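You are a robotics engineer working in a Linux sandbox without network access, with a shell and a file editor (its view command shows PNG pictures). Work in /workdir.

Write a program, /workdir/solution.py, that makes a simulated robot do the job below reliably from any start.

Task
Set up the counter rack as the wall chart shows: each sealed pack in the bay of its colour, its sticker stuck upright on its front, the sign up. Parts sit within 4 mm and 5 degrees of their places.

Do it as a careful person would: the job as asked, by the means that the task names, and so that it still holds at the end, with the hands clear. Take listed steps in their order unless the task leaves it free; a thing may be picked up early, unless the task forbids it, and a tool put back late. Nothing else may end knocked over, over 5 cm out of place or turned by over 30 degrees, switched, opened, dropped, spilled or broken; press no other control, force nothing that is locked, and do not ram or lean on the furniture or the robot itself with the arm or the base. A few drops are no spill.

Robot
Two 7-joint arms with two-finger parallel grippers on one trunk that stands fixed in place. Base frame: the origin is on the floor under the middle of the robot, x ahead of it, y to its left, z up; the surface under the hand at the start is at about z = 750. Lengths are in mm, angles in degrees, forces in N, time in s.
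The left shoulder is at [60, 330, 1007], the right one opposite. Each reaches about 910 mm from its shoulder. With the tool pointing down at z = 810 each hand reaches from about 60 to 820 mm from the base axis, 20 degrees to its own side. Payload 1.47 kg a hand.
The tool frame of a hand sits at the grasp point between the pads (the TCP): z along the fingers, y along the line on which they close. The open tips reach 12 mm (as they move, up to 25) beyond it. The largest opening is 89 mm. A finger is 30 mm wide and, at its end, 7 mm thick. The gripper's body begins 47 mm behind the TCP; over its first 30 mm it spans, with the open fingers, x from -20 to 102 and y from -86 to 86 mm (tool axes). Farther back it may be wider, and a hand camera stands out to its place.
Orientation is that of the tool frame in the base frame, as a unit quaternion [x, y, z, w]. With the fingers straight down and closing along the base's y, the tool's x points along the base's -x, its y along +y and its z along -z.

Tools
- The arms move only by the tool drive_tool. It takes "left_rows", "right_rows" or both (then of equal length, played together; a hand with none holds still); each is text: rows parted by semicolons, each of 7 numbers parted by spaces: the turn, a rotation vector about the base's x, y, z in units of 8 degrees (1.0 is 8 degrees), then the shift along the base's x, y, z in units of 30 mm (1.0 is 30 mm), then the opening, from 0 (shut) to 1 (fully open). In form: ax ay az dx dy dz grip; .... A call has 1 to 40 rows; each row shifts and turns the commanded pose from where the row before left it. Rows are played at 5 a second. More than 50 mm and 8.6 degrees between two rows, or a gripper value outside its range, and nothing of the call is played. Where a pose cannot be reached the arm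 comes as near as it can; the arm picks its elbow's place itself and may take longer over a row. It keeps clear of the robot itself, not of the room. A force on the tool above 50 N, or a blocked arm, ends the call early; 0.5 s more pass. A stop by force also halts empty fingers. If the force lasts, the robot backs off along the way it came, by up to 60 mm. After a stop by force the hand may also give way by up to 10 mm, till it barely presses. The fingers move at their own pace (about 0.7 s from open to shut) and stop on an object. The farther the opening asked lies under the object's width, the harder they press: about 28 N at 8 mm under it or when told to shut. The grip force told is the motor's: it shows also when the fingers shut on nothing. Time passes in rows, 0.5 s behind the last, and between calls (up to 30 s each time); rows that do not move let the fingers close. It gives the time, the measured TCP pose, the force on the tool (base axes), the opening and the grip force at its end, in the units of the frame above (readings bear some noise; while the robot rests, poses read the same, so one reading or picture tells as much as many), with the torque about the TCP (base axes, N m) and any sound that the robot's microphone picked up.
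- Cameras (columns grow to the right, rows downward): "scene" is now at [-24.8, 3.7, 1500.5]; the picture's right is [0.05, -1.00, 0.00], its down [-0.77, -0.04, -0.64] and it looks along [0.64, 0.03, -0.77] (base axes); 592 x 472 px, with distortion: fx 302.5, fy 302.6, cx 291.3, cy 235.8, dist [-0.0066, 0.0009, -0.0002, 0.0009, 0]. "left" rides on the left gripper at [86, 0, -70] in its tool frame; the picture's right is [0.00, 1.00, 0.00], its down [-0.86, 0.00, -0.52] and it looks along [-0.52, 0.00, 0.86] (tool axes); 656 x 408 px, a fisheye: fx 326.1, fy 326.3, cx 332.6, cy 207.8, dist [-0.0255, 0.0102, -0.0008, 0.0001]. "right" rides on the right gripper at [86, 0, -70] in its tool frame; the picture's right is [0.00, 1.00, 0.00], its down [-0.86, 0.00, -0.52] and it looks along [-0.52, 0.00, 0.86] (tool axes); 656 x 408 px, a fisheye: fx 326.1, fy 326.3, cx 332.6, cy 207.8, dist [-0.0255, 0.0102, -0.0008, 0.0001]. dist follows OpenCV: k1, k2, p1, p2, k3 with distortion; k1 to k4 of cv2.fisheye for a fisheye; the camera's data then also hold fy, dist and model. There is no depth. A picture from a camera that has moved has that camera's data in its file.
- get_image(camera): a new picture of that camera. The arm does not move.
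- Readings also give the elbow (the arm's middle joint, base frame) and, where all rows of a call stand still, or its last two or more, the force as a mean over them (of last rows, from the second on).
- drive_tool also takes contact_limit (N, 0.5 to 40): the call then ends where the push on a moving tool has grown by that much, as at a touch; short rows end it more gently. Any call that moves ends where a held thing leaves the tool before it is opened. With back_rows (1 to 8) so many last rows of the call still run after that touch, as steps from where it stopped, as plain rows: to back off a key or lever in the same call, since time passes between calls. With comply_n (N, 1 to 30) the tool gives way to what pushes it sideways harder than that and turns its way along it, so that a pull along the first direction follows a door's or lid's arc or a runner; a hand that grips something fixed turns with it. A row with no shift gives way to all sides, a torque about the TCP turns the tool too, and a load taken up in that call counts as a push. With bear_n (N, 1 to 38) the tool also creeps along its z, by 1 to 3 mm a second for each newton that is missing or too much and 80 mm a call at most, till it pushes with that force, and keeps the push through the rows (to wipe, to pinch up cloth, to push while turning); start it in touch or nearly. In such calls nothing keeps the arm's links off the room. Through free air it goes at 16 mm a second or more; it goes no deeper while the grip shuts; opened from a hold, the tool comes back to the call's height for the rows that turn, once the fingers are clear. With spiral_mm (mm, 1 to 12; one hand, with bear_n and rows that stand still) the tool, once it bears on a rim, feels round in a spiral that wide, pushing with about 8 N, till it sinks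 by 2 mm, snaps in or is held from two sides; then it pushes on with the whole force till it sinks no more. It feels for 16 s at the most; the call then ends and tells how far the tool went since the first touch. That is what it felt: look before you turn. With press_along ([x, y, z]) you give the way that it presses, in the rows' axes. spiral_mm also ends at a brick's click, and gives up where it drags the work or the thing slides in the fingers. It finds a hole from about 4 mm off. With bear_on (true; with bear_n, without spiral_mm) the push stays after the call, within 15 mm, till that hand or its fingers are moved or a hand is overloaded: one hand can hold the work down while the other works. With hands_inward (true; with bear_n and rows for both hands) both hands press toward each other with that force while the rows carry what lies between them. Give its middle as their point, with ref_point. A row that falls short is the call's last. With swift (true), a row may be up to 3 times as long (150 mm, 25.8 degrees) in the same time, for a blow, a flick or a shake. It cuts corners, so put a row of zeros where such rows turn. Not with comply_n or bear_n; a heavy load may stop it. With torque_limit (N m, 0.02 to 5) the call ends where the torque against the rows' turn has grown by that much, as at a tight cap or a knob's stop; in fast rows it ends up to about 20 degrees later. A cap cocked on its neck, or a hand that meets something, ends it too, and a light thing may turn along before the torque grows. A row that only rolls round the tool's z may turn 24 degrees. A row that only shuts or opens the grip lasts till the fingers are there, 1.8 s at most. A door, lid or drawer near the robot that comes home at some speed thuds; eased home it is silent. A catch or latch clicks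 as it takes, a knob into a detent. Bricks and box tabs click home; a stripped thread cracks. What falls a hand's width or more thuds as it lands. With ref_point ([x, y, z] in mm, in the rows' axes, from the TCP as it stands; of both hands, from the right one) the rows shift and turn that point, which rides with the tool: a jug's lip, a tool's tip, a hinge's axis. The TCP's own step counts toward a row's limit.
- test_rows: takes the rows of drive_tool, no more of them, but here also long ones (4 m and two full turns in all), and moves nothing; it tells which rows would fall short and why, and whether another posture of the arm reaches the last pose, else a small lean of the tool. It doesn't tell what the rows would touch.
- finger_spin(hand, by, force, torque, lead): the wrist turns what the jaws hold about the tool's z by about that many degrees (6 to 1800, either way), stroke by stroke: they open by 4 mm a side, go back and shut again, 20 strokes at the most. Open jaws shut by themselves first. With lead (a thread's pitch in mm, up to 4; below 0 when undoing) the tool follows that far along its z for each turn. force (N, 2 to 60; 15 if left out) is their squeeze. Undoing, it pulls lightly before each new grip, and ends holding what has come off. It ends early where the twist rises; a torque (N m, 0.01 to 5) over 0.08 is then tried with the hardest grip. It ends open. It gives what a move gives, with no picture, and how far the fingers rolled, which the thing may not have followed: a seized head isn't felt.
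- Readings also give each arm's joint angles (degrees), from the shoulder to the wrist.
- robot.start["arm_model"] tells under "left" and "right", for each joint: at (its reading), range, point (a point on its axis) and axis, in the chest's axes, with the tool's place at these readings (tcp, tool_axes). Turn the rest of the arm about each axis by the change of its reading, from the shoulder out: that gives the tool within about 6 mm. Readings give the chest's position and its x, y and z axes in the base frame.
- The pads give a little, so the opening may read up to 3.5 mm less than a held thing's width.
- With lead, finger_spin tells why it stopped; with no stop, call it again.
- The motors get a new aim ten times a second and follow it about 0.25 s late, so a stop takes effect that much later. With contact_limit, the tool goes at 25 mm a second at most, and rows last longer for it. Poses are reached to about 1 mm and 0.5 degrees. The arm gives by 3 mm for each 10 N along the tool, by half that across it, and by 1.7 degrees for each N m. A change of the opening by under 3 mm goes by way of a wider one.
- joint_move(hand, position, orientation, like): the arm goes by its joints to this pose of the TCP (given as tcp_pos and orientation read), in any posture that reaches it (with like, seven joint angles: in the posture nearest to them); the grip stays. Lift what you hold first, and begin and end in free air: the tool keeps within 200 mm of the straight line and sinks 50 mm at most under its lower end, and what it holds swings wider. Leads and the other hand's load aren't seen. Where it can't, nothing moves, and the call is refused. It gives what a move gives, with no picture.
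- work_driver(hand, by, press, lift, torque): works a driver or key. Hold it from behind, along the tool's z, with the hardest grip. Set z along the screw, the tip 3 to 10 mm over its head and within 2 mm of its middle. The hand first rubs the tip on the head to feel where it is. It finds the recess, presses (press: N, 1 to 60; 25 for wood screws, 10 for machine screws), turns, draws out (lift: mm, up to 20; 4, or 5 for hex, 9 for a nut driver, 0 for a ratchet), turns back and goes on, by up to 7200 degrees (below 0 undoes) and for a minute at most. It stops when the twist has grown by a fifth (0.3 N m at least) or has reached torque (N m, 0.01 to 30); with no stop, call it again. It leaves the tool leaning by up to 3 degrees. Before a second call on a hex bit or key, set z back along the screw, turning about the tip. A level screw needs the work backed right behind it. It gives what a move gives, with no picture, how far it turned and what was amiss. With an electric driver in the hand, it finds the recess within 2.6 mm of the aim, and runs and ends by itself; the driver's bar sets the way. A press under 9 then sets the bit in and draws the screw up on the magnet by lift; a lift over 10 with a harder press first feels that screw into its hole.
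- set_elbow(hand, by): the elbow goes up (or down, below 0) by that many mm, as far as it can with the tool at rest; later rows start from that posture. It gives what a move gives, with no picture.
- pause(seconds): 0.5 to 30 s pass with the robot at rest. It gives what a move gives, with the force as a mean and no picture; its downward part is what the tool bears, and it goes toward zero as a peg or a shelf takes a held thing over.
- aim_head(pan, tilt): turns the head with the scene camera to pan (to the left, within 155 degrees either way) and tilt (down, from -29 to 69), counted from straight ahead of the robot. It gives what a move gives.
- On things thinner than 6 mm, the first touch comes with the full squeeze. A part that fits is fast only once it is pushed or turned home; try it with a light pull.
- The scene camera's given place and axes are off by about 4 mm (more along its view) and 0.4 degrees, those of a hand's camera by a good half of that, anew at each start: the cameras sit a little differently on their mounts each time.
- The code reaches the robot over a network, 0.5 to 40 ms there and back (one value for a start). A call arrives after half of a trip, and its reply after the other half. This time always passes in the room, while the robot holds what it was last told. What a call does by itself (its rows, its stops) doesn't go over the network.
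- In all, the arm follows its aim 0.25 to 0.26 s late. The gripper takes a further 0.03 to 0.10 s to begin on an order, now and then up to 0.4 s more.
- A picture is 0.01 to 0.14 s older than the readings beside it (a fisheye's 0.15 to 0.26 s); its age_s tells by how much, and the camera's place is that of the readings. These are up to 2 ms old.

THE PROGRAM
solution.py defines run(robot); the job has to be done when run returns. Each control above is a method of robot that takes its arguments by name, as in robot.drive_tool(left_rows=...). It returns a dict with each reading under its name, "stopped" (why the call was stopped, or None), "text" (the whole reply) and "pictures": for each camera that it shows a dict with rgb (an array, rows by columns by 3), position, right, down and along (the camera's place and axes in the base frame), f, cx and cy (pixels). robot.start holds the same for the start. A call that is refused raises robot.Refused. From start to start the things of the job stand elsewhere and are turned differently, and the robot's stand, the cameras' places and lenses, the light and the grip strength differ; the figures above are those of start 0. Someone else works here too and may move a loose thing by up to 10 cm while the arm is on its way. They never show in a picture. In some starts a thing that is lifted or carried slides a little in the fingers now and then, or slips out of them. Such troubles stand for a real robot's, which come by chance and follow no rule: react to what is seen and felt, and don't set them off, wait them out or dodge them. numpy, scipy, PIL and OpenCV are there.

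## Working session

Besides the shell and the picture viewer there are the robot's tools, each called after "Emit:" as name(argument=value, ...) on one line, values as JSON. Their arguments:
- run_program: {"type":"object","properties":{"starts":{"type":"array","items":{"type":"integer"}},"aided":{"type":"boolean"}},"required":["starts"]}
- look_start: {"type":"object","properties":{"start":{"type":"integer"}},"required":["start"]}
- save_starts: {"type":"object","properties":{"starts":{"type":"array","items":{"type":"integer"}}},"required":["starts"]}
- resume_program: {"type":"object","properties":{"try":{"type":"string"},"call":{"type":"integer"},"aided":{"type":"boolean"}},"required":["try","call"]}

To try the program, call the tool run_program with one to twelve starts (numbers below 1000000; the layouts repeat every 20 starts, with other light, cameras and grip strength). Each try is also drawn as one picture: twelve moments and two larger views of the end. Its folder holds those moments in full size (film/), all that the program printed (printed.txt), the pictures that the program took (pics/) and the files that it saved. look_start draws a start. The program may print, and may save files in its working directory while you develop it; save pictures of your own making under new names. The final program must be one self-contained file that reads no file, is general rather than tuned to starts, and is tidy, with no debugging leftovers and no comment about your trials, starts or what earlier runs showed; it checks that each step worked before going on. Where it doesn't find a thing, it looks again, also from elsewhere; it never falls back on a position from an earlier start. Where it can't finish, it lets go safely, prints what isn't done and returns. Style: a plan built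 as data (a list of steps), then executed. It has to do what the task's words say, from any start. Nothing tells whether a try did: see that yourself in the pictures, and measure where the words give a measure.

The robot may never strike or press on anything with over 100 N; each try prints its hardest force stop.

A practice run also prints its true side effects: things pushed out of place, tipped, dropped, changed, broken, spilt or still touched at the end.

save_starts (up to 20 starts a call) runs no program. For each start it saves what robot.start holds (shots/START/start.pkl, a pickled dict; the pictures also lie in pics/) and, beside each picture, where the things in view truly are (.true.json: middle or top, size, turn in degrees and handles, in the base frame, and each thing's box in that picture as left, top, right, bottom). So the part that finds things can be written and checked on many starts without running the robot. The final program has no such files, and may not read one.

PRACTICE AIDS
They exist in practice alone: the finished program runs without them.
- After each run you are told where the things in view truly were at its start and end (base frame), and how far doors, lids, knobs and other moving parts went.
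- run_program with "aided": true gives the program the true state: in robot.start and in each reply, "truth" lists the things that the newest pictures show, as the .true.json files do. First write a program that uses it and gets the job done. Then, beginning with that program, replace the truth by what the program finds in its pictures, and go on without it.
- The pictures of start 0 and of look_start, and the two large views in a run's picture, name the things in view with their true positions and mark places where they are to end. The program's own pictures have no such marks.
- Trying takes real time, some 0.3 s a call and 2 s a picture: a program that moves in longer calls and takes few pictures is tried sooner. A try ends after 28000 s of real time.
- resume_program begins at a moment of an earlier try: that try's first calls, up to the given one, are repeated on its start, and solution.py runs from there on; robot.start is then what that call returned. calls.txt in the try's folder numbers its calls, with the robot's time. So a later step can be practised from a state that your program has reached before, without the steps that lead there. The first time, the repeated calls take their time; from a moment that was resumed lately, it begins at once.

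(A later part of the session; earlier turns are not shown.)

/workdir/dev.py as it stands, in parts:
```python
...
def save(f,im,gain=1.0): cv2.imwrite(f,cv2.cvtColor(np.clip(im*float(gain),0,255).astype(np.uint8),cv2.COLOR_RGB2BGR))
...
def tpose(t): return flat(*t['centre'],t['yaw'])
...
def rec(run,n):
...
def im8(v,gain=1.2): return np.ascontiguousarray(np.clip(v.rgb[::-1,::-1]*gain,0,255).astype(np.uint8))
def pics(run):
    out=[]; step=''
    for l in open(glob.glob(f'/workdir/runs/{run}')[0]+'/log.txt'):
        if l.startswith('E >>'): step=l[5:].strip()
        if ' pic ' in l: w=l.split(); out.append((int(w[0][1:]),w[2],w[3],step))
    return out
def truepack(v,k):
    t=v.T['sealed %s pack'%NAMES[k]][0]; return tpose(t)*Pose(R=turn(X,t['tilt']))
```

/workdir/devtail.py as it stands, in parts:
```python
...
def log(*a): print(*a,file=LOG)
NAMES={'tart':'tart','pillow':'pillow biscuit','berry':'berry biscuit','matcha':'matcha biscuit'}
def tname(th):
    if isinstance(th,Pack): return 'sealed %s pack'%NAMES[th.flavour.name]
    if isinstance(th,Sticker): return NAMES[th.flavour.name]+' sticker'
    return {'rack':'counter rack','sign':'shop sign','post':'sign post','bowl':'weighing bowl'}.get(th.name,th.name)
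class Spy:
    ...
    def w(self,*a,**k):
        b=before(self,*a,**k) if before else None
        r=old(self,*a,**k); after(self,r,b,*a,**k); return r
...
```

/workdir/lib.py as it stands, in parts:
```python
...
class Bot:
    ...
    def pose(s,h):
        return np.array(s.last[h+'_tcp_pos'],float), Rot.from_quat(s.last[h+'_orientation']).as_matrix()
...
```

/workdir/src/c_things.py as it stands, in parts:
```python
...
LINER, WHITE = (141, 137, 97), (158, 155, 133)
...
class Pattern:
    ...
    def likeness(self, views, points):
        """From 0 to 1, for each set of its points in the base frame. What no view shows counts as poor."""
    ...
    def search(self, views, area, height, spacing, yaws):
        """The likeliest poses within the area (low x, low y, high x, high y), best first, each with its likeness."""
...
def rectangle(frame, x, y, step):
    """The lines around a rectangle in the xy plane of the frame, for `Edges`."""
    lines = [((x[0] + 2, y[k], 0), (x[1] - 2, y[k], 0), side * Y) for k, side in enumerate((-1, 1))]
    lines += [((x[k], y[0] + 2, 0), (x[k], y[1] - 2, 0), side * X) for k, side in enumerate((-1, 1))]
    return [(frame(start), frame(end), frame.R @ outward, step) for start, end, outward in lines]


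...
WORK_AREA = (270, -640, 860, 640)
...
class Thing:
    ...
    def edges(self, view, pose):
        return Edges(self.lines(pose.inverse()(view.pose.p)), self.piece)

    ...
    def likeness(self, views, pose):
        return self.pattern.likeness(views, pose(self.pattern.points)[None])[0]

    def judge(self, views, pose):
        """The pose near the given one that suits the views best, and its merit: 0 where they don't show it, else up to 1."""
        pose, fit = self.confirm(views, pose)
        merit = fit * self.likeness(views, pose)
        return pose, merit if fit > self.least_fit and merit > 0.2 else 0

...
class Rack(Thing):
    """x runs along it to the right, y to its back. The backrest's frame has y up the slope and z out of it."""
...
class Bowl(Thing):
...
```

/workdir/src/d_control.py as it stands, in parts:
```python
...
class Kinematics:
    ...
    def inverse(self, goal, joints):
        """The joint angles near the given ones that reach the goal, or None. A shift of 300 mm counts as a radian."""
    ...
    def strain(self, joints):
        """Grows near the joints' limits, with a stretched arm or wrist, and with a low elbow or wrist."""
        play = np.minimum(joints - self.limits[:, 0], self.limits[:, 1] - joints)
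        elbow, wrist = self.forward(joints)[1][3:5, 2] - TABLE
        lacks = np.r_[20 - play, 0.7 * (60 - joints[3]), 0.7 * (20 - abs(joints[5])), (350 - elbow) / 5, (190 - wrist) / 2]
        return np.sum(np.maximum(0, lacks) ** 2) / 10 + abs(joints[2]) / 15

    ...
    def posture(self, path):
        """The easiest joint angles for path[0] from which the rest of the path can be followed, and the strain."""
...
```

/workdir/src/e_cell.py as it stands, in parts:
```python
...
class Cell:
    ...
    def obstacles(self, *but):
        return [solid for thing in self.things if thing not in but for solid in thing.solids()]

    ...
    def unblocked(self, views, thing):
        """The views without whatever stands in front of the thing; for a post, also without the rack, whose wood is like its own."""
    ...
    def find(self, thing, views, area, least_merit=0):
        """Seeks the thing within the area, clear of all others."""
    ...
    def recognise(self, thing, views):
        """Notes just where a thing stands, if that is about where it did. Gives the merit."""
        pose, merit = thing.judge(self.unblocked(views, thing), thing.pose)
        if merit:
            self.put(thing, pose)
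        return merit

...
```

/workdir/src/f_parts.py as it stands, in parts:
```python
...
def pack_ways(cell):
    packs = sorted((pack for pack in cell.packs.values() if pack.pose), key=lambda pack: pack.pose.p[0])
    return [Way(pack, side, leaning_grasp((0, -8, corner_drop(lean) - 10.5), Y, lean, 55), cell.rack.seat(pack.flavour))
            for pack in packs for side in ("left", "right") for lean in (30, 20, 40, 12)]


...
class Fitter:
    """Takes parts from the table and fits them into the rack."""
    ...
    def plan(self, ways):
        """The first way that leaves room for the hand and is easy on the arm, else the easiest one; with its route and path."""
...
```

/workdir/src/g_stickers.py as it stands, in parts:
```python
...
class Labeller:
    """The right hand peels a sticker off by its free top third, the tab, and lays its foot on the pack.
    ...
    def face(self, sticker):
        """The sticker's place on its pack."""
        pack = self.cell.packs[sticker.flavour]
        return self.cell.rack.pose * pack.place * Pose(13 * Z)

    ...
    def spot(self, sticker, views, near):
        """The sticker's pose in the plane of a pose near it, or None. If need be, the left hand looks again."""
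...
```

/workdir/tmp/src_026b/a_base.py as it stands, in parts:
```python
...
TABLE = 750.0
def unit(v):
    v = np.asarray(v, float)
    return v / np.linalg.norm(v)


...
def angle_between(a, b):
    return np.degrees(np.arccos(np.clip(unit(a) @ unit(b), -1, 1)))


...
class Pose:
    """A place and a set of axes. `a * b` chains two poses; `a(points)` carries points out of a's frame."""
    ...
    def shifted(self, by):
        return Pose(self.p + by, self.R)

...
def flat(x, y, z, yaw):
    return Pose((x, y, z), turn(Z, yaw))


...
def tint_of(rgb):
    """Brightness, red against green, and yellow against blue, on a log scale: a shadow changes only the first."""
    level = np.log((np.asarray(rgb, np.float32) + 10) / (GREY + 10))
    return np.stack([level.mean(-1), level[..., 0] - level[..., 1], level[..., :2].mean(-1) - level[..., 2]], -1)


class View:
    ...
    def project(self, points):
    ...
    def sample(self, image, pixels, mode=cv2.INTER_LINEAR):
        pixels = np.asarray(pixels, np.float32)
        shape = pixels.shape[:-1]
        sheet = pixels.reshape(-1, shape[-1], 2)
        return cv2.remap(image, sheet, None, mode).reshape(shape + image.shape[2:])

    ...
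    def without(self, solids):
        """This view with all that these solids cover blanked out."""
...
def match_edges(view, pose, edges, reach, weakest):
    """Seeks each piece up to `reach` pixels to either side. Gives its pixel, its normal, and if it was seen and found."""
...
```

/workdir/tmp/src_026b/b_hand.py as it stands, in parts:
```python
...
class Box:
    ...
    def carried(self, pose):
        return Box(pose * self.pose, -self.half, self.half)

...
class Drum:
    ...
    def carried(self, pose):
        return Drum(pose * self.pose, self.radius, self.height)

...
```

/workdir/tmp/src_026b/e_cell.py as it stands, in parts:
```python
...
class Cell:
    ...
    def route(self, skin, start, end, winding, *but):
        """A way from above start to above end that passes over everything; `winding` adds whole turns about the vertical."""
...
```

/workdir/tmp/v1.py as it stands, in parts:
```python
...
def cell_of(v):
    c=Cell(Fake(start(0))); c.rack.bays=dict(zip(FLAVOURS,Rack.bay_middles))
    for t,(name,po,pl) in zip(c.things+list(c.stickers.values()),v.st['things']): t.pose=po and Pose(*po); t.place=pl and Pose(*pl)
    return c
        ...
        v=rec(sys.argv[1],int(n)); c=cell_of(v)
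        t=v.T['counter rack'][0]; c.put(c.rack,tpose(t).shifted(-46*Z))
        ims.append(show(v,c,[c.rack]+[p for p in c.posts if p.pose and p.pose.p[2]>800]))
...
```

View /workdir/tmp/o.png

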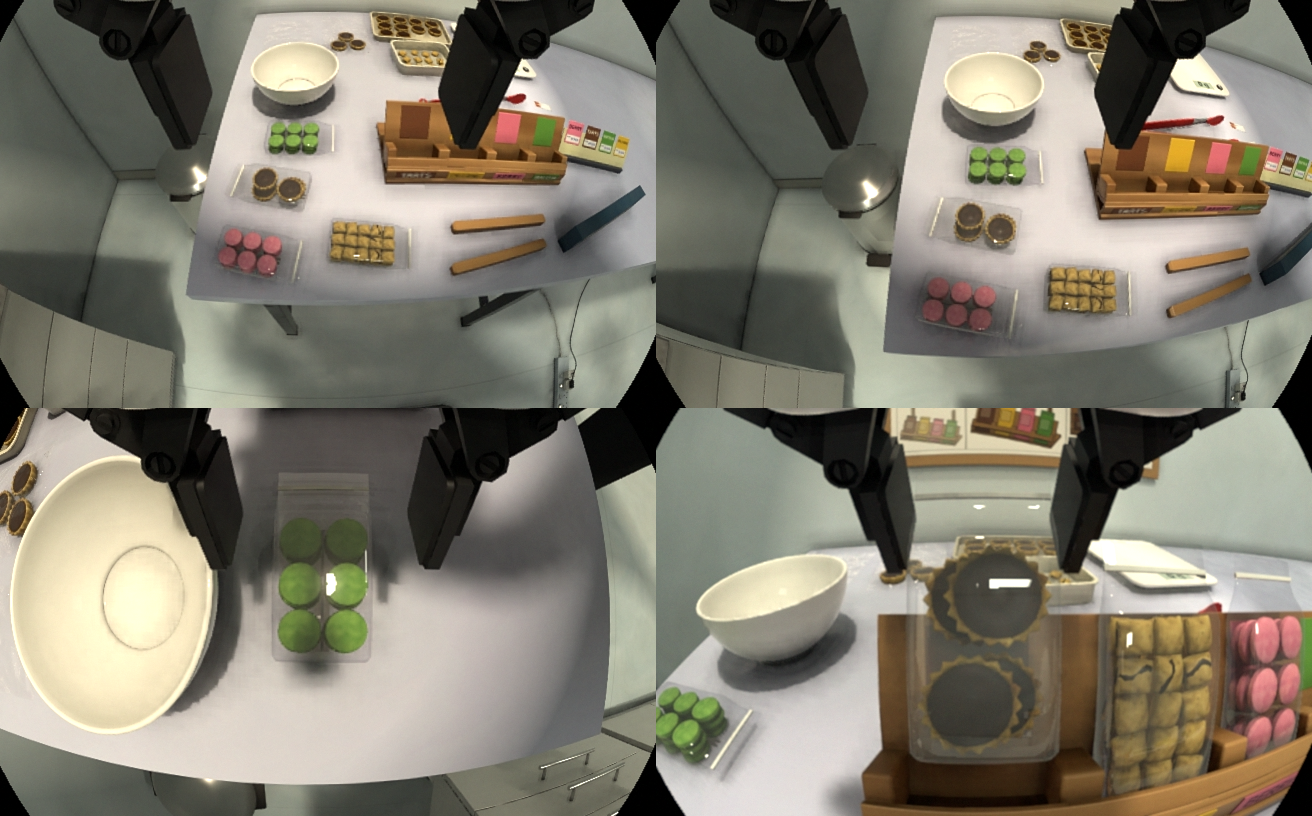

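```bash
cd /workdir && cat > tmp/b1.py <<'EOF'
__name__='x'; exec(open('tmp/v1.py').read())
for d in sorted(glob.glob('runs/02[78]_start*')+glob.glob('runs/030*')):
    run=d[5:]; P=[p for p in pics(run) if 'survey' in p[2]][:3]
    vs=[rec(run,p[0]) for p in P]
    t=[v.T['weighing bowl'][0] for v in vs if 'weighing bowl' in v.T]
    if not t: print(run,'no bowl'); continue
    b=Bowl(); pose=Pose((*t[0]['centre'][:2],TABLE)); v=vs[2]
    c=v.sample(v.rgb,v.project(pose(b.pattern.points))[None])[0]
    p2,fit=b.fit(vs,pose)
    print(run[4:],pose.p[:2],'like %.2f fit %.2f'%(b.likeness(vs,pose),fit),'bowl',np.median(c[:29],0).round(),tint_of(np.median(c[:29],0)),'round',np.median(c[29:],0).round(), 'W',np.round(v.st['hands']['left'][1]))
print(tint_of(WHITE))
EOF
OMP_NUM_THREADS=1 ./py tmp/b1.py
```

```text
start41 [670. 370.] like 0.65 fit 0.79 bowl [188. 180. 152.] [0.28 0.04 0.18] round [169. 165. 159.] W [105. 107. 121.]
start49 [720. 270.] like 0.49 fit 0.51 bowl [145. 143. 123.] [0.06 0.01 0.15] round [125. 126. 126.] W [117. 117. 124.]
027_start52 no bowl
027_start55 no bowl
start42 [720. 420.] like 0.74 fit 0.58 bowl [150. 146. 125.] [0.08 0.02 0.16] round [127. 126. 125.] W [118. 121. 135.]
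start43 [670. 320.] like 0.66 fit 0.65 bowl [164. 159. 137.] [0.17 0.03 0.16] round [144. 142. 138.] W [125. 128. 141.]
028_start44 no bowl
028_start46 no bowl
start47 [770. 220.] like 0.72 fit 0.73 bowl [181. 177. 152.] [0.26 0.02 0.15] round [149. 148. 146.] W [105. 106. 118.]
start48 [770. 270.] like 0.61 fit 0.62 bowl [171. 168. 144.] [0.21 0.02 0.15] round [150. 151. 146.] W [125. 132. 151.]
start50 [770. 370.] like 0.70 fit 0.92 bowl [113. 110.  94.] [-0.18  0.02  0.15] round [101. 101.  99.] W [101. 102. 119.]
start51 [670. 370.] like 0.74 fit 0.78 bowl [143. 137. 116.] [0.03 0.04 0.17] round [126. 124. 122.] W [125. 123. 131.]
028_start52 no bowl
start53 [720. 270.] like 0.65 fit 0.91 bowl [175. 170. 146.] [0.23 0.02 0.16] round [146. 146. 145.] W [104. 113. 130.]
030_start46 no bowl
start48 [770. 270.] like 0.61 fit 0.58 bowl [171. 167. 142.] [0.21 0.02 0.16] round [149. 150. 146.] W [126. 132. 151.]
start60 [770. 370.] like 0.54 fit 0.80 bowl [171. 163. 136.] [0.18 0.05 0.19] round [159. 155. 151.] W [ 95.  99. 112.]
start61 [670. 370.] like 0.56 fit 0.95 bowl [184. 175. 143.] [0.24 0.05 0.21] round [166. 160. 148.] W [118. 115. 132.]
start63 [670. 320.] like 0.60 fit 0.87 bowl [182. 177. 149.] [0.26 0.02 0.18] round [159. 159. 152.] W [102. 109. 124.]
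start65 [720. 270.] like 0.69 fit 0.74 bowl [171. 171. 148.] [0.22 0.   0.14] round [150. 152. 148.] W [126. 121. 129.]
start74 [670. 270.] like 0.71 fit 0.84 bowl [158. 156. 133.] [0.14 0.01 0.15] round [137. 137. 136.] W [109. 108. 113.]
start76 [770. 270.] like 0.71 fit 0.80 bowl [187. 181. 156.] [0.29 0.03 0.16] round [159. 158. 154.] W [119. 117. 124.]
start77 [670. 320.] like 0.60 fit 0.93 bowl [144. 141. 121.] [0.05 0.02 0.15] round [123. 124. 123.] W [114. 117. 132.]
start78 [820. 370.] like 0.56 fit 0.97 bowl [194. 183. 156.] [0.3  0.06 0.18] round [169. 163. 154.] W [112. 110. 118.]
[0.14 0.02 0.15]
```

```bash
cd /workdir && for d in runs/02[78]* runs/030*; do echo -n "$(basename $d): "; grep -m3 "find bowl" $d/log.txt | cut -c13-30 | tr '\n' '|'; echo; done | grep False; cat > tmp/b2.py <<'EOF'
__name__='x'; exec(open('tmp/v1.py').read())
run='030_start78'; vs=[rec(run,n) for n in (3,7,10)]; c=cell_of(rec(run,14)); b=c.bowl
us=[v.without(c.obstacles()) for v in vs]
for l,p in b.pattern.search(us,WORK_AREA,TABLE,10,(0,)): print('%.2f'%l,p.p,b.judge(us,p)[1])
p=Pose((820,370,750)); print(b.likeness(us,p),b.likeness(vs,p),b.judge(us,p))
EOF
./py tmp/b2.py
```

```text
028_start46: True [819. 268.] e|False False err [-|
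028_start48: True [769. 269.] e|False False err [-|
030_start46: True [819. 268.] e|False False err [ |False False err ?|
030_start60: True [772. 370.] e|False False err [ |
030_start61: False False err ?|False False err ?|False False err ?|
030_start78: False False err ?|False False err ?|False False err ?|
0.62 [296. 556. 750.] 0
0.62 [817. 356. 750.] 0.546213413566272
0.62 [ 841. -135.  750.] 0
0.61 [850. -93. 750.] 0
0.61 [291. 605. 750.] 0
0.59 [308. 238. 750.] 0
0.59 [608. 274. 750.] 0
0.58 [544. 256. 750.] 0
0.5572711359839757 0.5572711359839757 (<x.Pose object at 0x7fda152835f0>, np.float64(0.5508785288592295))
```

```bash
cd /workdir && cat > tmp/b2.py <<'EOF'
__name__='x'; exec(open('tmp/v1.py').read())
for run in ('030_start78','030_start61'):
    P=[p[0] for p in pics(run)]; vs=[rec(run,n) for n in P[:3]]; c=cell_of(rec(run,P[3])); b=c.bowl
    us=[v.without(c.obstacles()) for v in vs]
    for l,p in b.pattern.search(us,WORK_AREA,TABLE,10,(0,)): q,m=b.judge(us,p); print('%.2f'%l,p.p,q.p,'%.2f'%m,end='; ')
    print(c.find(b,us,WORK_AREA)); print(vs[2].st['hands']['left'][1])
EOF
./py tmp/b2.py; sed -n 1,15p runs/030_start78/log.txt | cut -c1-120
```

```text
0.62 [296. 556. 750.] [296. 556. 750.] 0.00; 0.62 [817. 356. 750.] [818.54 366.91 750.  ] 0.55; 0.62 [ 841. -135.  750.] [ 832.23 -136.49  750.  ] 0.00; 0.61 [850. -93. 750.] [843.65 -90.48 750.  ] 0.00; 0.61 [291. 605. 750.] [291.12 603.12 750.  ] 0.00; 0.59 [308. 238. 750.] [308. 238. 750.] 0.00; 0.59 [608. 274. 750.] [602.66 294.41 750.  ] 0.00; 0.58 [544. 256. 750.] [530.72 253.69 750.  ] 0.00; True
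[111.82 110.31 117.52]
0.64 [778. -89. 750.] [778.79 -82.17 750.  ] 0.00; 0.58 [826. -77. 750.] [818.55 -78.48 750.  ] 0.00; 0.58 [673. 371. 750.] [668.59 369.42 750.  ] 0.55; 0.56 [490. 524. 750.] [497.49 535.84 750.  ] 0.00; 0.56 [479. 579. 750.] [465.41 585.68 750.  ] 0.00; 0.54 [288. 534. 750.] [309.41 533.33 750.  ] 0.00; 0.53 [475. 248. 750.] [469.65 246.12 750.  ] 0.00; 0.52 [420. 200. 750.] [422.41 197.68 750.  ] 0.00; True
[117.98 115.38 131.91]
E >> find the rack and the parts
  #1 joint r carry_out/survey/go/swing [ 440 -300 1070] F [-0.4, -0.2, -0.1] w 88.8  [  70  -34  -49  118  -25   86 -152
  #3 pic r carry_out/survey/look
  #4 joint r survey/park/go/swing [ 330 -560 1080] F [0.2, 0.2, -0.5] w 88.8  [-56 -25  12 122   5  82 135]
  #5 joint l carry_out/survey/go/swing [ 440   30 1070] F [-0.3, -0.1, -0.4] w 88.7  [  14    1   24   99    0   80 -141
  #7 pic l carry_out/survey/look
  #8 joint l carry_out/survey/go/swing [ 440  320 1069] F [0.4, 0.4, 0.2] w 88.7  [  68  -35  -49  118  -26   86 -154]
  #10 pic l carry_out/survey/look
  #11 joint l survey/park/go/swing [ 330  559 1080] F [0.1, -0.2, 0.2] w 88.7  [-56 -25  12 122   5  83 135]
E find rack True [677.  67.] err [ 2.8 -0.5  0. ] y0.4 t0/0
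E recog rack True fit 0.83 like 0.65 moved [0.2 0.1] err [ 2.9 -0.4  0. ] y0.5 t0/0
E find sign True [ 543. -179.] err [-1.6  0.8  0. ] y0.1 t0/0
E find sticker stand True [ 694. -223.] err ?
E find bowl False False err ?
E find tart pack True [606. 396.] err [-2.  -4.6  0. ] y0.0 t0/0
```

```bash
cd /workdir && sed -n '/#80 /,/#84 /p' runs/030_start46/log.txt | cut -c1-170; ./py tmp/v1.py 030_start46 86 93
```

```text
  #80 drive l install/insert/feel [675  93 862] F [-0.3, 0.4, 0.3] w 56.0 STOP stopped in row 3 (left hand): TOUCH 
  #81 drive l insert/draw_out [685  92 893] F [-2.0, 0.4, 0.0] w 56.0  
  #83 pic l insert/measure/look
E recog rack True fit 0.75 like 0.54 moved [5.6 0.2] err [ 2.8 -6.6  0. ] y0.6 t0/0
E refit tart pack fit 0.98 moved [  0.5  -9.  -14.9] [4.9 0.1 0. ] err [ 0.5  0.8 -0.6] y0.9 t65/64 was [-0.   9.9 14.4] y0.8 t60/64
  #84 drive l install/insert/feel [681  91 890] F [-0.5, -0.1, -0.7] w 56.0  
```

View /workdir/tmp/o.png

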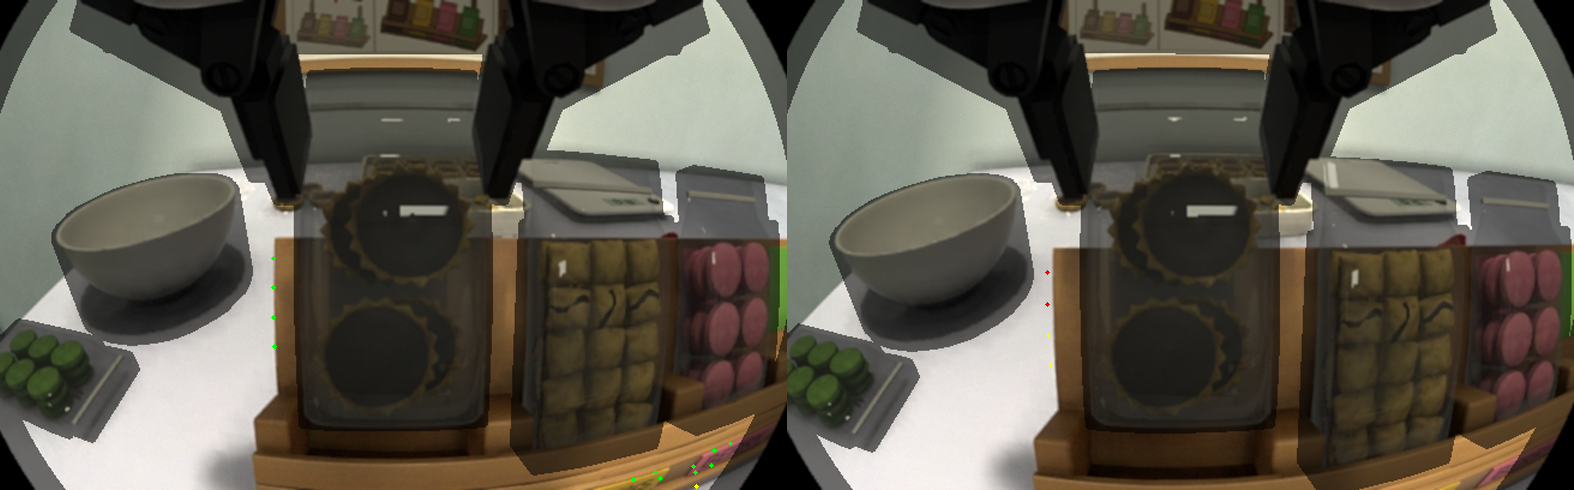

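```bash
cd /workdir && cat > tmp/r1.py <<'EOF'
__name__='x'; exec(open('tmp/v1.py').read())
import pickle
rows=[]
opaque=Box(Pose(),(-25,-53,-11),(25,24,11))
for d in sorted(glob.glob('runs/02[78]_start*')+glob.glob('runs/030*')):
    run=d[5:]
    for n,side,who,step in pics(run):
        if 'insert/measure' in who and 'pack' in step:
            v=rec(run,n); c=cell_of(v)
            if 'counter rack' not in v.T: continue
            tr=tpose(v.T['counter rack'][0]).shifted(-46*Z); r=c.rack
            # true pack poses for the masks
            for f,p in c.packs.items():
                if 'sealed %s pack'%NAMES[f.name] in v.T and p.pose and p.pose.p[2]>800: p.pose=truepack(v,f.name)
            k=sum(bool(p.place) for p in c.packs.values()); ld=v.st['hands'][side][2]
            out=[k,*(tr.inverse()(r.pose.p))[:2]]
            for variant in (0,1,2):
                ob=c.obstacles(r) if variant==0 else c.obstacles(r,*c.packs.values())+[opaque.carried(p.pose) for p in c.packs.values() if p.pose]
                r.piece=12 if variant<2 else 7
                u=v.without(ob); pose,fit=r.fit([u],r.pose)
                px,nn,vis,found=match_edges(u,pose,r.edges(u,pose),2,r.weakest)
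                out+=[found.sum(),fit,*(tr.inverse()(pose.p))[:2]]
            rows.append((ld.split()[0],out,run,n))
pickle.dump(rows,open('tmp/r1.pkl','wb'))
for nm in NAMES:
  for k in range(4):
    a=np.array([o for l,o,*_ in rows if l==nm and o[0]==k])
    if len(a): print('%-7s%d n%3d prior %.1f/%.1f'%(nm,k,len(a),a[:,2].std(),abs(a[:,2]).max()),*['| N %3d/%3d fit %.2f x %.1f/%.1f y %.1f/%.1f'%(a[:,j].min(),np.median(a[:,j]),a[:,j+1].min(),np.sqrt((a[:,j+2]**2).mean()),abs(a[:,j+2]).max(),np.sqrt((a[:,j+3]**2).mean()),abs(a[:,j+3]).max()) for j in (3,7,11)])
EOF
OMP_NUM_THREADS=1 ./py tmp/r1.py
```

```text
Traceback (most recent call last):
  File "/workdir/tmp/r1.py", line 15, in <module>
    k=sum(bool(p.place) for p in c.packs.values()); ld=v.st['hands'][side][2]
                                                       ~~~~~~~~~~~~~^^^^^^
KeyError: 'l'
```

```bash
cd /workdir && sed -i "s/v.st\['hands'\]\[side\]/v.st['hands'][v.side]/" tmp/r1.py && OMP_NUM_THREADS=1 ./py tmp/r1.py
```

```text
tart   1 n  2 prior 0.0/0.1 | N  64/ 68 fit 0.94 x 0.8/0.8 y 0.1/0.1 | N  66/ 69 fit 0.94 x 0.8/0.8 y 0.1/0.1 | N 117/124 fit 0.93 x 0.8/0.9 y 0.1/0.1
tart   2 n 60 prior 1.3/6.6 | N   4/ 42 fit 0.50 x 0.9/2.2 y 1.1/6.0 | N   5/ 44 fit 0.62 x 0.8/1.3 y 0.8/1.6 | N  14/ 80 fit 0.69 x 0.8/1.3 y 0.8/1.5
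pillow 0 n 15 prior 0.9/1.5 | N 100/115 fit 0.84 x 0.7/1.1 y 0.9/1.3 | N 100/115 fit 0.84 x 0.7/1.1 y 0.9/1.3 | N 186/205 fit 0.86 x 0.7/1.1 y 0.9/1.2
pillow 1 n 46 prior 0.7/1.5 | N  47/ 84 fit 0.74 x 1.0/1.9 y 0.7/1.4 | N  53/ 86 fit 0.75 x 0.9/1.9 y 0.7/1.4 | N 100/155 fit 0.76 x 0.9/1.8 y 0.7/1.4
berry  0 n 38 prior 0.8/2.1 | N  85/102 fit 0.80 x 0.8/1.5 y 0.7/1.5 | N  86/103 fit 0.80 x 0.8/1.5 y 0.7/1.5 | N 153/182 fit 0.83 x 0.8/1.5 y 0.7/1.4
berry  1 n  8 prior 0.7/1.4 | N  83/ 87 fit 0.87 x 0.7/1.0 y 0.7/1.2 | N  83/ 90 fit 0.87 x 0.7/1.0 y 0.7/1.2 | N 143/158 fit 0.87 x 0.7/1.0 y 0.7/1.2
matcha 3 n 47 prior 0.8/1.5 | N  17/ 41 fit 0.69 x 0.9/1.5 y 0.8/1.8 | N  19/ 41 fit 0.71 x 0.9/1.5 y 0.8/1.8 | N  35/ 72 fit 0.71 x 0.9/1.6 y 0.8/1.8
```

```bash
cd /workdir && cat > tmp/j1.py <<'EOF'
__name__='x'; exec(open('tmp/v1.py').read())
v=rec('030_start65',94); print(v.rd['left_joint angles']); v=rec('030_start65',99); print(v.rd['left_joint angles'])
c=cell_of(v); F=Fitter(c); h=c.hands['left']; print(h.arm.limits.T)
ways=[w for w in pack_ways(c) if not w.thing.place]; way,route,path=F.plan(ways)
j=np.array(v.rd['left_joint angles']); print(h.arm.posture(path))
for g in [*route,*path[-3:]]:
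    j=h.arm.inverse(g,j)
    print(g.p.round(),None if j is None else (j.round(),round(h.arm.strain(j))))
    if j is None: break
pickle.dump([(g.p,g.R) for g in route],open('tmp/route.pkl','wb'))
EOF
./py tmp/j1.py | awk 'NR<6||NR%4==0'; sed -n '/#104 /,/#135 /p' runs/030_start65/log.txt | grep "joint l\|install \|plan" | cut -c1-150;  sed -n '/#324 /,/#326 /p' runs/030_start46/log.txt | tail -3|cut -c1-100; ./py - <<'EOF'
exec(open('dev.py').read())
v=rec('030_start46',325); print(v.rd['left_joint angles'],v.rd['left_tcp_pos'])
EOF
```

```text
[32.3, 25.4, -12.5, 106.4, -26.2, 61.7, 123.8]
[31.8, 33.0, -12.6, 107.3, -26.8, 53.7, 127.3]
[[-175. -116. -175.   -3. -175.  -95. -175.]
 [ 175.  118.  175.  181.  175.  178.  175.]]
(array([ 45.63,  27.44, -27.68, 106.76, -18.79,  59.5 , 118.75]), np.float64(18.512775410243698))
[571. 213. 837.] (array([ 31.,  22., -10., 114., -30.,  50., 115.]), 1)
[570. 169. 908.] (array([ 27.,   9.,  -5., 121., -24.,  40.,  81.]), 0)
[568. 125. 942.] (array([ 22.,   6.,   0., 120.,  -2.,  38.,  36.]), 0)
[567.  81. 950.] (array([ 19.,  13.,   4., 105.,   8.,  54.,   2.]), 0)
[566.  37. 960.] (array([ 18.,  27.,   9.,  83.,   8.,  76., -23.]), 1)
[564.  -7. 962.] (array([ 26.,  40.,  12.,  60.,  -6.,  91., -41.]), 1)
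[563. -51. 961.] (array([ 38.,  57.,  12.,  31., -20., 107., -66.]), 42)
[562. -95. 948.] (array([ 38.,  46.,  18.,  56., -32.,  86., -83.]), 2)
[ 560. -139.  923.] (array([ 35.,  38.,  22.,  78., -43.,  61., -97.]), 1)
[ 564. -161.  860.] (array([  34.,   41.,   20.,   85.,  -52.,   44., -101.]), 1)
  #112 joint l carry_out/survey/go/swing [ 511  100 1050] F [0.5, 0.5, 0.9] w 63.9  [  33    5   -6   97    1   78 -154]
  #115 joint l carry_out/survey/go/swing [ 510  390 1050] F [0.1, -0.1, 0.6] w 63.9  [-68  -9  56 108   8  77 166]
E plan ('matcha pack', 'left', 'lean 30', 37)
  #130 drive l carry_out/install [ 564 -116  944] F [0.6, 0.5, -1.0] w 55.8  
  #131 drive l carry_out/install [ 562 -160  878] F [0.6, 0.3, 0.5] w 55.8  
  #143 joint l carry_out/stick/go/swing [ 496  194 1025] F [0.1, -1.6, 0.2] w 0.2  [  9 -13 -15 138  71  63 173]
E plan ('post', 'left', 'lean 45', 25)
  #281 joint l approach/hover/go/swing [ 464   18 1025] F [0.3, 0.7, -0.2] w 31.9  [ 19  -8   5 128  55  50 -94]
  #291 drive l carry_out/install [ 626  101 1045] F [0.5, 0.5, 0.5] w 14.2  
E plan ('post', 'right', 'lean 45', 29)
  #325 drive r carry_out/install [ 612 -188 1054] F [-0.3, 0.4, 0.1] w 14.1  
  #326 drive r carry_out/install [ 611 -188 1044] F [-0.8, -1.2, -1.2] w 14.1  
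  #328 joint l install/watcher/go/swing [ 460 -110 1186] F [0.5, 0.3, 0.7] w 88.7  [  38    2   16   91  -23   59 -139]
E plan ('sign', 'right', 'lean 45', 25)
  #348 joint l hover/park/go/swing [ 330  560 1080] F [0.1, -0.9, 0.9] w 88.7  [-55 -25  12 122   5  83 135]
  #359 drive r carry_out/install [ 617  -58 1002] F [0.5, 0.5, -2.1] w 23.1  
[13.4, 25.0, 12.9, 114.0, 101.1, 38.4, 155.5] [583.8, -29.9, 887.6]
```

```bash
cd /workdir && cat > tmp/s1.py <<'EOF'
__name__='x'; exec(open('tmp/v1.py').read())
import re
rows=[]
for d in sorted(glob.glob('runs/030*')):
    run=d[5:]; L=open(d+'/log.txt').read().split('\n'); O={int(l.split()[0][1:]):np.array([float(x) for x in re.search(r'\[(.*)\]',l).group(1).split()]) for l in open(d+'/offs.txt')}
    P=pics(run)
    for n,side,who,step in P:
        if 'stick/measure' in who:
            nm=step.split()[3]; m=[p[0] for p in P if p[0]>n and 'check' in p[2]][0]
            v=rec(run,n); w=rec(run,m); c=cell_of(v); lab=Labeller(c); st=[s for s in c.stickers.values() if s.flavour.name==nm][0]
            c.recognise(c.rack,[v]); face=lab.face(st); near=st.pose
            pose=lab.spot(st,[v],near)
            tpk=np.array(w.T['sealed %s pack'%NAMES[nm]][0]['centre']); tst=np.array(w.T[NAMES[nm]+' sticker'][0]['centre'])
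            final=(tst-tpk)@face.R
            faceerr=(face(-13*Z)-tpk)@face.R
            holderr=(pose.p-v.T[NAMES[nm]+' sticker'][0]['centre'])@face.R
            arr=O[n+1]@face.R
            ray=unit(pose.p-v.pose.p)@face.R
            rows.append(np.r_[final[:2],faceerr,holderr,arr]); 
            print(run[9:],nm[0],'final',final[:2].round(1),'face',faceerr.round(1),'hold',holderr.round(1),'arr',arr.round(1),'ang %.0f'%angle_between(pose.z,face.z))
print(ray,np.linalg.norm(pose.p-v.pose.p))
a=np.array(rows); print('mean',a.mean(0)); print('sd',a.std(0))
for k,cols in ((0,[2,5,8]),(1,[3,4,6,7,9,10])):
    A=np.c_[a[:,cols],np.ones(len(a))]; x=np.linalg.lstsq(A,a[:,k],rcond=None)[0]; print(x,'res',(A@x-a[:,k]).std())
EOF
OMP_NUM_THREADS=1 ./py tmp/s1.py | awk 'NR<5||(NR>20&&NR<25)||NR>40'
```

```text
46 t final [ 0.7 -0.8] face [-0.2 -0.1 -0.4] hold [-0.1 -0.6 -0.3] arr [-0.1 -0.7 -0.8] ang 40
46 p final [0.7 0.6] face [ 0.6  0.2 -0.9] hold [0.6 0.6 0.2] arr [-0.   0.6 -0.1] ang 40
46 b final [ 1.7 -0.8] face [ 0.5 -0.4  0.2] hold [ 1.2 -0.1  0. ] arr [ 0.8  0.  -0. ] ang 40
46 m final [ 1.7 -0.8] face [ 0.2 -0.1 -0.3] hold [ 0.6  0.2 -0.2] arr [ 0.4 -0.3 -0.5] ang 40Traceback (most recent call last):
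  File "/workdir/tmp/s1.py", line 12, in <module>
    pose=lab.spot(st,[v],near)
  File "/workdir/src/g_stickers.py", line 119, in spot
    self.left.move(self.left.aim.shifted(25 * near.z))
    ~~~~~~~~~~~~~~^^^^^^^^^^^^^^^^^^^^^^^^^^^^^^^^^^^^
  File "/workdir/src/d_control.py", line 123, in move
    if not self.drive(*goals, **options):
           ~~~~~~~~~~^^^^^^^^^^^^^^^^^^^
  File "/workdir/src/d_control.py", line 118, in drive
    if not self._note(self.robot.drive_tool(**self._rows(batch), **options), batch[-1], 6 + step / 5):
                      ^^^^^^^^^^^^^^^^^^^^^
AttributeError: 'Fake' object has no attribute 'drive_tool'
```

```bash
cd /workdir && sed -i 's/near=st.pose/near=st.pose; st.on_liner=False/' tmp/s1.py && OMP_NUM_THREADS=1 ./py tmp/s1.py | awk '(NR>4&&NR<9)||(NR>20&&NR<25)||NR>40'
```

```text
48 t final [-2.   0.1] face [-1.6 -1.1  1.4] hold [ 0.7 -1.9 -1.4] arr [-0.4 -1.2 -0.4] ang 40
48 p final [-1.8  1.5] face [-0.6 -1.   1.1] hold [ 0.4 -2.  -1.4] arr [-0.5 -0.3 -0.4] ang 40
48 b final [0.3 1.8] face [-0.4 -0.8  0.9] hold [ 0.3 -1.2 -1.1] arr [ 0.6  0.7 -1. ] ang 40
48 m final [0.3 2.7] face [-0.2 -1.1  1.3] hold [-0.  -1.5 -1.2] arr [1.1 1.2 1.4] ang 40
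65 t final [-2.5  1.9] face [-0.7 -0.7  0.7] hold [ 0.2 -1.2 -1.8] arr [-0.4 -0.1  0.3] ang 40
65 p final [-0.4  3.6] face [-1.  -0.8  0.8] hold [ 0.4 -1.4 -0.7] arr [ 0.8  1.4 -1.2] ang 40
65 b final [-0.4  2.3] face [ 0.4 -0.9  1. ] hold [ 1.3 -0.9 -1.7] arr [0.2 0.5 0.5] ang 40
65 m final [-1.4  1.9] face [-0.6 -0.6  0.5] hold [ 0.5 -1.4 -1.1] arr [-1.1  0.1  0.2] ang 40
[ 0.6  -0.1  -0.79] 215.0675305044035
mean [-0.04  0.38 -0.39 -0.39  0.13 -0.25 -0.49 -0.51  0.03  0.05 -0.22]
sd [1.15 1.18 0.74 0.37 0.64 0.91 0.68 0.57 0.69 0.71 0.74]
[ 0.79 -0.73  0.89  0.06] res 0.5455910585045606
[ 0.08 -0.01 -0.74 -0.58  0.94  0.18 -0.25] res 0.5031447372136326
```

```bash
cd /workdir && cat > tmp/s2.py <<'EOF'
__name__='x'; exec(open('tmp/v1.py').read())
import re
rows=[]
for d in sorted(glob.glob('runs/030*')+glob.glob('runs/028*')):
    run=d[5:]; P=pics(run); R=[]
    for n,side,who,step in P:
        if 'stick/measure' in who:
            nm=step.split()[3]
            v=rec(run,n); c=cell_of(v); lab=Labeller(c); st=[s for s in c.stickers.values() if s.flavour.name==nm][0]; st.on_liner=False
            c.rack.piece=7; c.recognise(c.rack,[v]); near=st.pose; face=lab.face(st)
            tr=tpose(v.T['counter rack'][0]).shifted(-46*Z); ts=np.array(v.T[NAMES[nm]+' sticker'][0]['centre'])
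            def rel(v):
                c.recognise(c.rack,[v]); pose=st.fit([v],lab.spot(st,[v],near),(4,4,0,0,0,4))[0]
                return (c.rack.pose.inverse()(pose.p)-tr.inverse()(ts))@Rack.backrest.R
            try: e0=rel(v)
            except AttributeError: continue
            out=[*e0]
            for free in ((8,8,3,0,0,5),(8,8,3,0.5,0.5,5)):
                p,fit=c.rack.fit(c.unblocked([v],c.rack),c.rack.pose,free,reaches=(3,2,2))
                u=copy.copy(v); lvl=flat(*p.p[:2],TABLE,np.degrees(np.arctan2(p.x[1],p.x[0])))
                if free[3]:  # turn about the camera, then shift
                    u.pose=Pose(v.pose.p,lvl.R@p.R.T@v.pose.R); q=u.pose*v.pose.inverse()*p; u.pose=u.pose.shifted((TABLE-q.p[2])*Z)
                else: u.pose=v.pose.shifted((TABLE-p.p[2])*Z)
                out+=[*rel(u),p.p[2]-TABLE]
            R.append(out)
    R=np.array(R); rows+=list(R); print(run[4:],R.mean(0).round(1))
a=np.array(rows); print(a.mean(0),a.std(0)); 
for j in (0,3,7): e=0.75*a[:,j+1]+0.6*a[:,j+2]; print('x %.2f y %.2f±%.2f'%(a[:,j].std(),e.mean(),e.std()))
EOF
OMP_NUM_THREADS=1 ./py tmp/s2.py
```

```text
start42 [-0.2 -0.6  0.2 -0.8 -0.1  1.4 -0.9  0.1 -0.2 -0.5 -0.5]
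start43 [-0.2 -0.4  0.9  0.2 -0.6  0.4  0.4  0.9 -0.6 -0.7  0.7]
start44 [ 0.2 -0.6 -0.3  0.2 -0.6 -0.4  0.1  1.2 -0.7 -2.   0.5]
start46 [-1.1 -0.3  0.8 -1.  -0.3  0.8 -0.  -0.3 -0.4 -0.4  0.3]
start47 [-0.2 -0.6  0.3 -0.2 -0.6  0.4 -0.   0.4 -0.6 -0.7  0.2]
start48 [ 2.2 -0.7 -2.2  2.2 -0.6 -2.  -0.1  2.8 -0.7 -3.   0.1]
start50 [ 0.2 -0.1 -0.4  0.2 -0.1 -0.4  0.   1.2 -0.2 -2.   0.4]
start51 [-0.8 -0.3  1.5 -0.7 -0.3  1.5 -0.   0.  -0.4  0.3  0.3]
start52 [ 0.1 -0.3 -0.7  0.1 -0.3 -0.6 -0.   0.8 -0.3 -1.6  0.2]
start53 [-0.5 -0.5  0.2 -0.7 -0.3  0.7 -0.4  0.  -0.4 -0.6 -0.1]
start46 [-0.5 -0.4  0.8 -0.6 -0.3  1.  -0.1  0.3 -0.4 -0.4  0.2]
start48 [ 2.1 -1.2 -2.1  2.2 -1.2 -2.2  0.1  2.7 -1.3 -3.1  0.3]
start60 [ 0.5 -0.6  0.   0.3 -0.3  0.5 -0.4  0.9 -0.4 -0.6 -0.2]
start61 [ 0.  -0.2  0.1  0.3 -0.3 -0.3  0.3  0.9 -0.4 -1.1  0.5]
start63 [ 0.2 -0.7 -0.3  0.1 -0.6  0.  -0.2  0.8 -0.7 -1.3  0.1]
start65 [ 1.8 -1.1 -1.6  1.7 -0.9 -1.4 -0.2  2.3 -1.  -2.6  0. ]
start74 [ 0.6 -0.5 -1.3  0.7 -0.6 -1.5  0.2  1.4 -0.6 -2.6  0.4]
start76 [-0.  -0.5  0.5  0.4 -0.7 -0.   0.4  1.2 -0.8 -1.6  0.7]
start77 [ 0.2  0.   0.7  0.2  0.1  0.8 -0.1  1.  -0.  -0.4  0.3]
start78 [-0.3 -0.5 -0.7  0.4 -1.  -1.7  0.8  0.9 -1.  -2.4  0.9]
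[ 0.2  -0.49 -0.17  0.25 -0.49 -0.16 -0.01  0.98 -0.55 -1.37  0.27] [0.96 0.49 1.16 0.97 0.56 1.25 0.46 0.9  0.53 1.18 0.44]
x 0.96 y -0.47±0.83
x 0.97 y -0.46±0.96
x 0.90 y -1.24±0.86
```

```bash
cd /workdir && cat > tmp/s3.py <<'EOF'
__name__='x'; exec(open('tmp/v1.py').read())
rows=[]
for d in sorted(glob.glob('runs/030*')+glob.glob('runs/028*')):
    run=d[5:]; P=pics(run); R=[]
    for n,side,who,step in P:
        if 'stick/measure' in who:
            nm=step.split()[3]
            v=rec(run,n); c=cell_of(v); lab=Labeller(c); st=[s for s in c.stickers.values() if s.flavour.name==nm][0]; st.on_liner=False
            c.rack.piece=7; c.recognise(c.rack,[v]); near=st.pose; face=lab.face(st)
            tr=tpose(v.T['counter rack'][0]).shifted(-46*Z); ts=np.array(v.T[NAMES[nm]+' sticker'][0]['centre'])
            try: p0=lab.spot(st,[v],near)
            except AttributeError: continue
            err=lambda pose:(c.rack.pose.inverse()(pose.p)-tr.inverse()(ts))@Rack.backrest.R
            out=[*err(p0)]
            st.piece=4
            out+=[*err(st.fit([v],p0,(6,6,6,0,0,4),reaches=(2,2,2))[0])]
            st.lines=lambda eye,st=st:rectangle(Pose(), (-17.6, 17.6), (-18.6, -4.8), np.subtract(WHITE, st.flavour.ink))+[l for l in rectangle(Pose(), (-20, 20), (-22, 10), np.subtract(st.flavour.ink,(90,90,80))) if l[2][1]<.5]
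            out+=[*err(st.fit([v],p0,(6,6,6,0,0,4),reaches=(2,2,2))[0])]
            R.append(out); last=(v,p0)
    R=np.array(R); rows+=list(R); print(run[4:],R.mean(0).round(1),R.std(0)[[2,5,8]].round(1))
a=np.array(rows); print(a.mean(0),a.std(0)); 
for j in (0,3,6): e=0.75*a[:,j+1]+0.6*a[:,j+2]; print('x %.2f y %.2f±%.2f'%(a[:,j].std(),e.mean(),e.std()))
save('tmp/o.png',im8(v,1.3))
EOF
OMP_NUM_THREADS=1 ./py tmp/s3.py | tail -14
```

```text
start46 [-0.5 -0.4  0.8 -0.3 -0.4  0.6 -1.2 -0.3  1.8] [0.5 0.9 1.4]
start48 [ 2.1 -1.2 -2.1  2.  -1.1 -2.   1.1 -0.9 -0.5] [0.7 1.1 1.7]
start60 [ 0.6 -0.6 -0.   1.1 -0.7 -0.9  0.7 -0.6 -0.3] [1.1 1.  1.7]
start61 [-0.  -0.2  0.1  0.9 -0.4 -1.2 -0.1 -0.2  0.2] [0.4 0.7 1.6]
start63 [ 0.2 -0.7 -0.3  0.8 -0.9 -1.1 -0.1 -0.7  0.1] [0.4 0.7 0.9]
start65 [ 1.9 -1.1 -1.6  1.1 -0.9 -0.5  0.4 -0.8  0.5] [0.5 0.4 1.3]
start74 [ 0.6 -0.5 -1.3  0.5 -0.4 -1.1 -0.4 -0.2  0.1] [0.4 0.6 1.3]
start76 [ 0.1 -0.5  0.5  0.7 -0.7 -0.6  0.1 -0.5  0.4] [0.7 1.  1.3]
start77 [ 0.2  0.   0.7  0.7 -0.1 -0.   0.1  0.   0.9] [0.8 1.9 1.8]
start78 [-0.3 -0.5 -0.7 -0.1 -0.6 -1.  -0.9 -0.4  0.2] [0.5 0.5 0.9]
[ 0.21 -0.5  -0.17  0.4  -0.54 -0.44 -0.29 -0.4   0.54] [0.97 0.49 1.16 0.94 0.47 1.29 1.19 0.49 1.52]
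x 0.97 y -0.48±0.83
x 0.94 y -0.67±0.87
x 1.19 y 0.03±1.04
```

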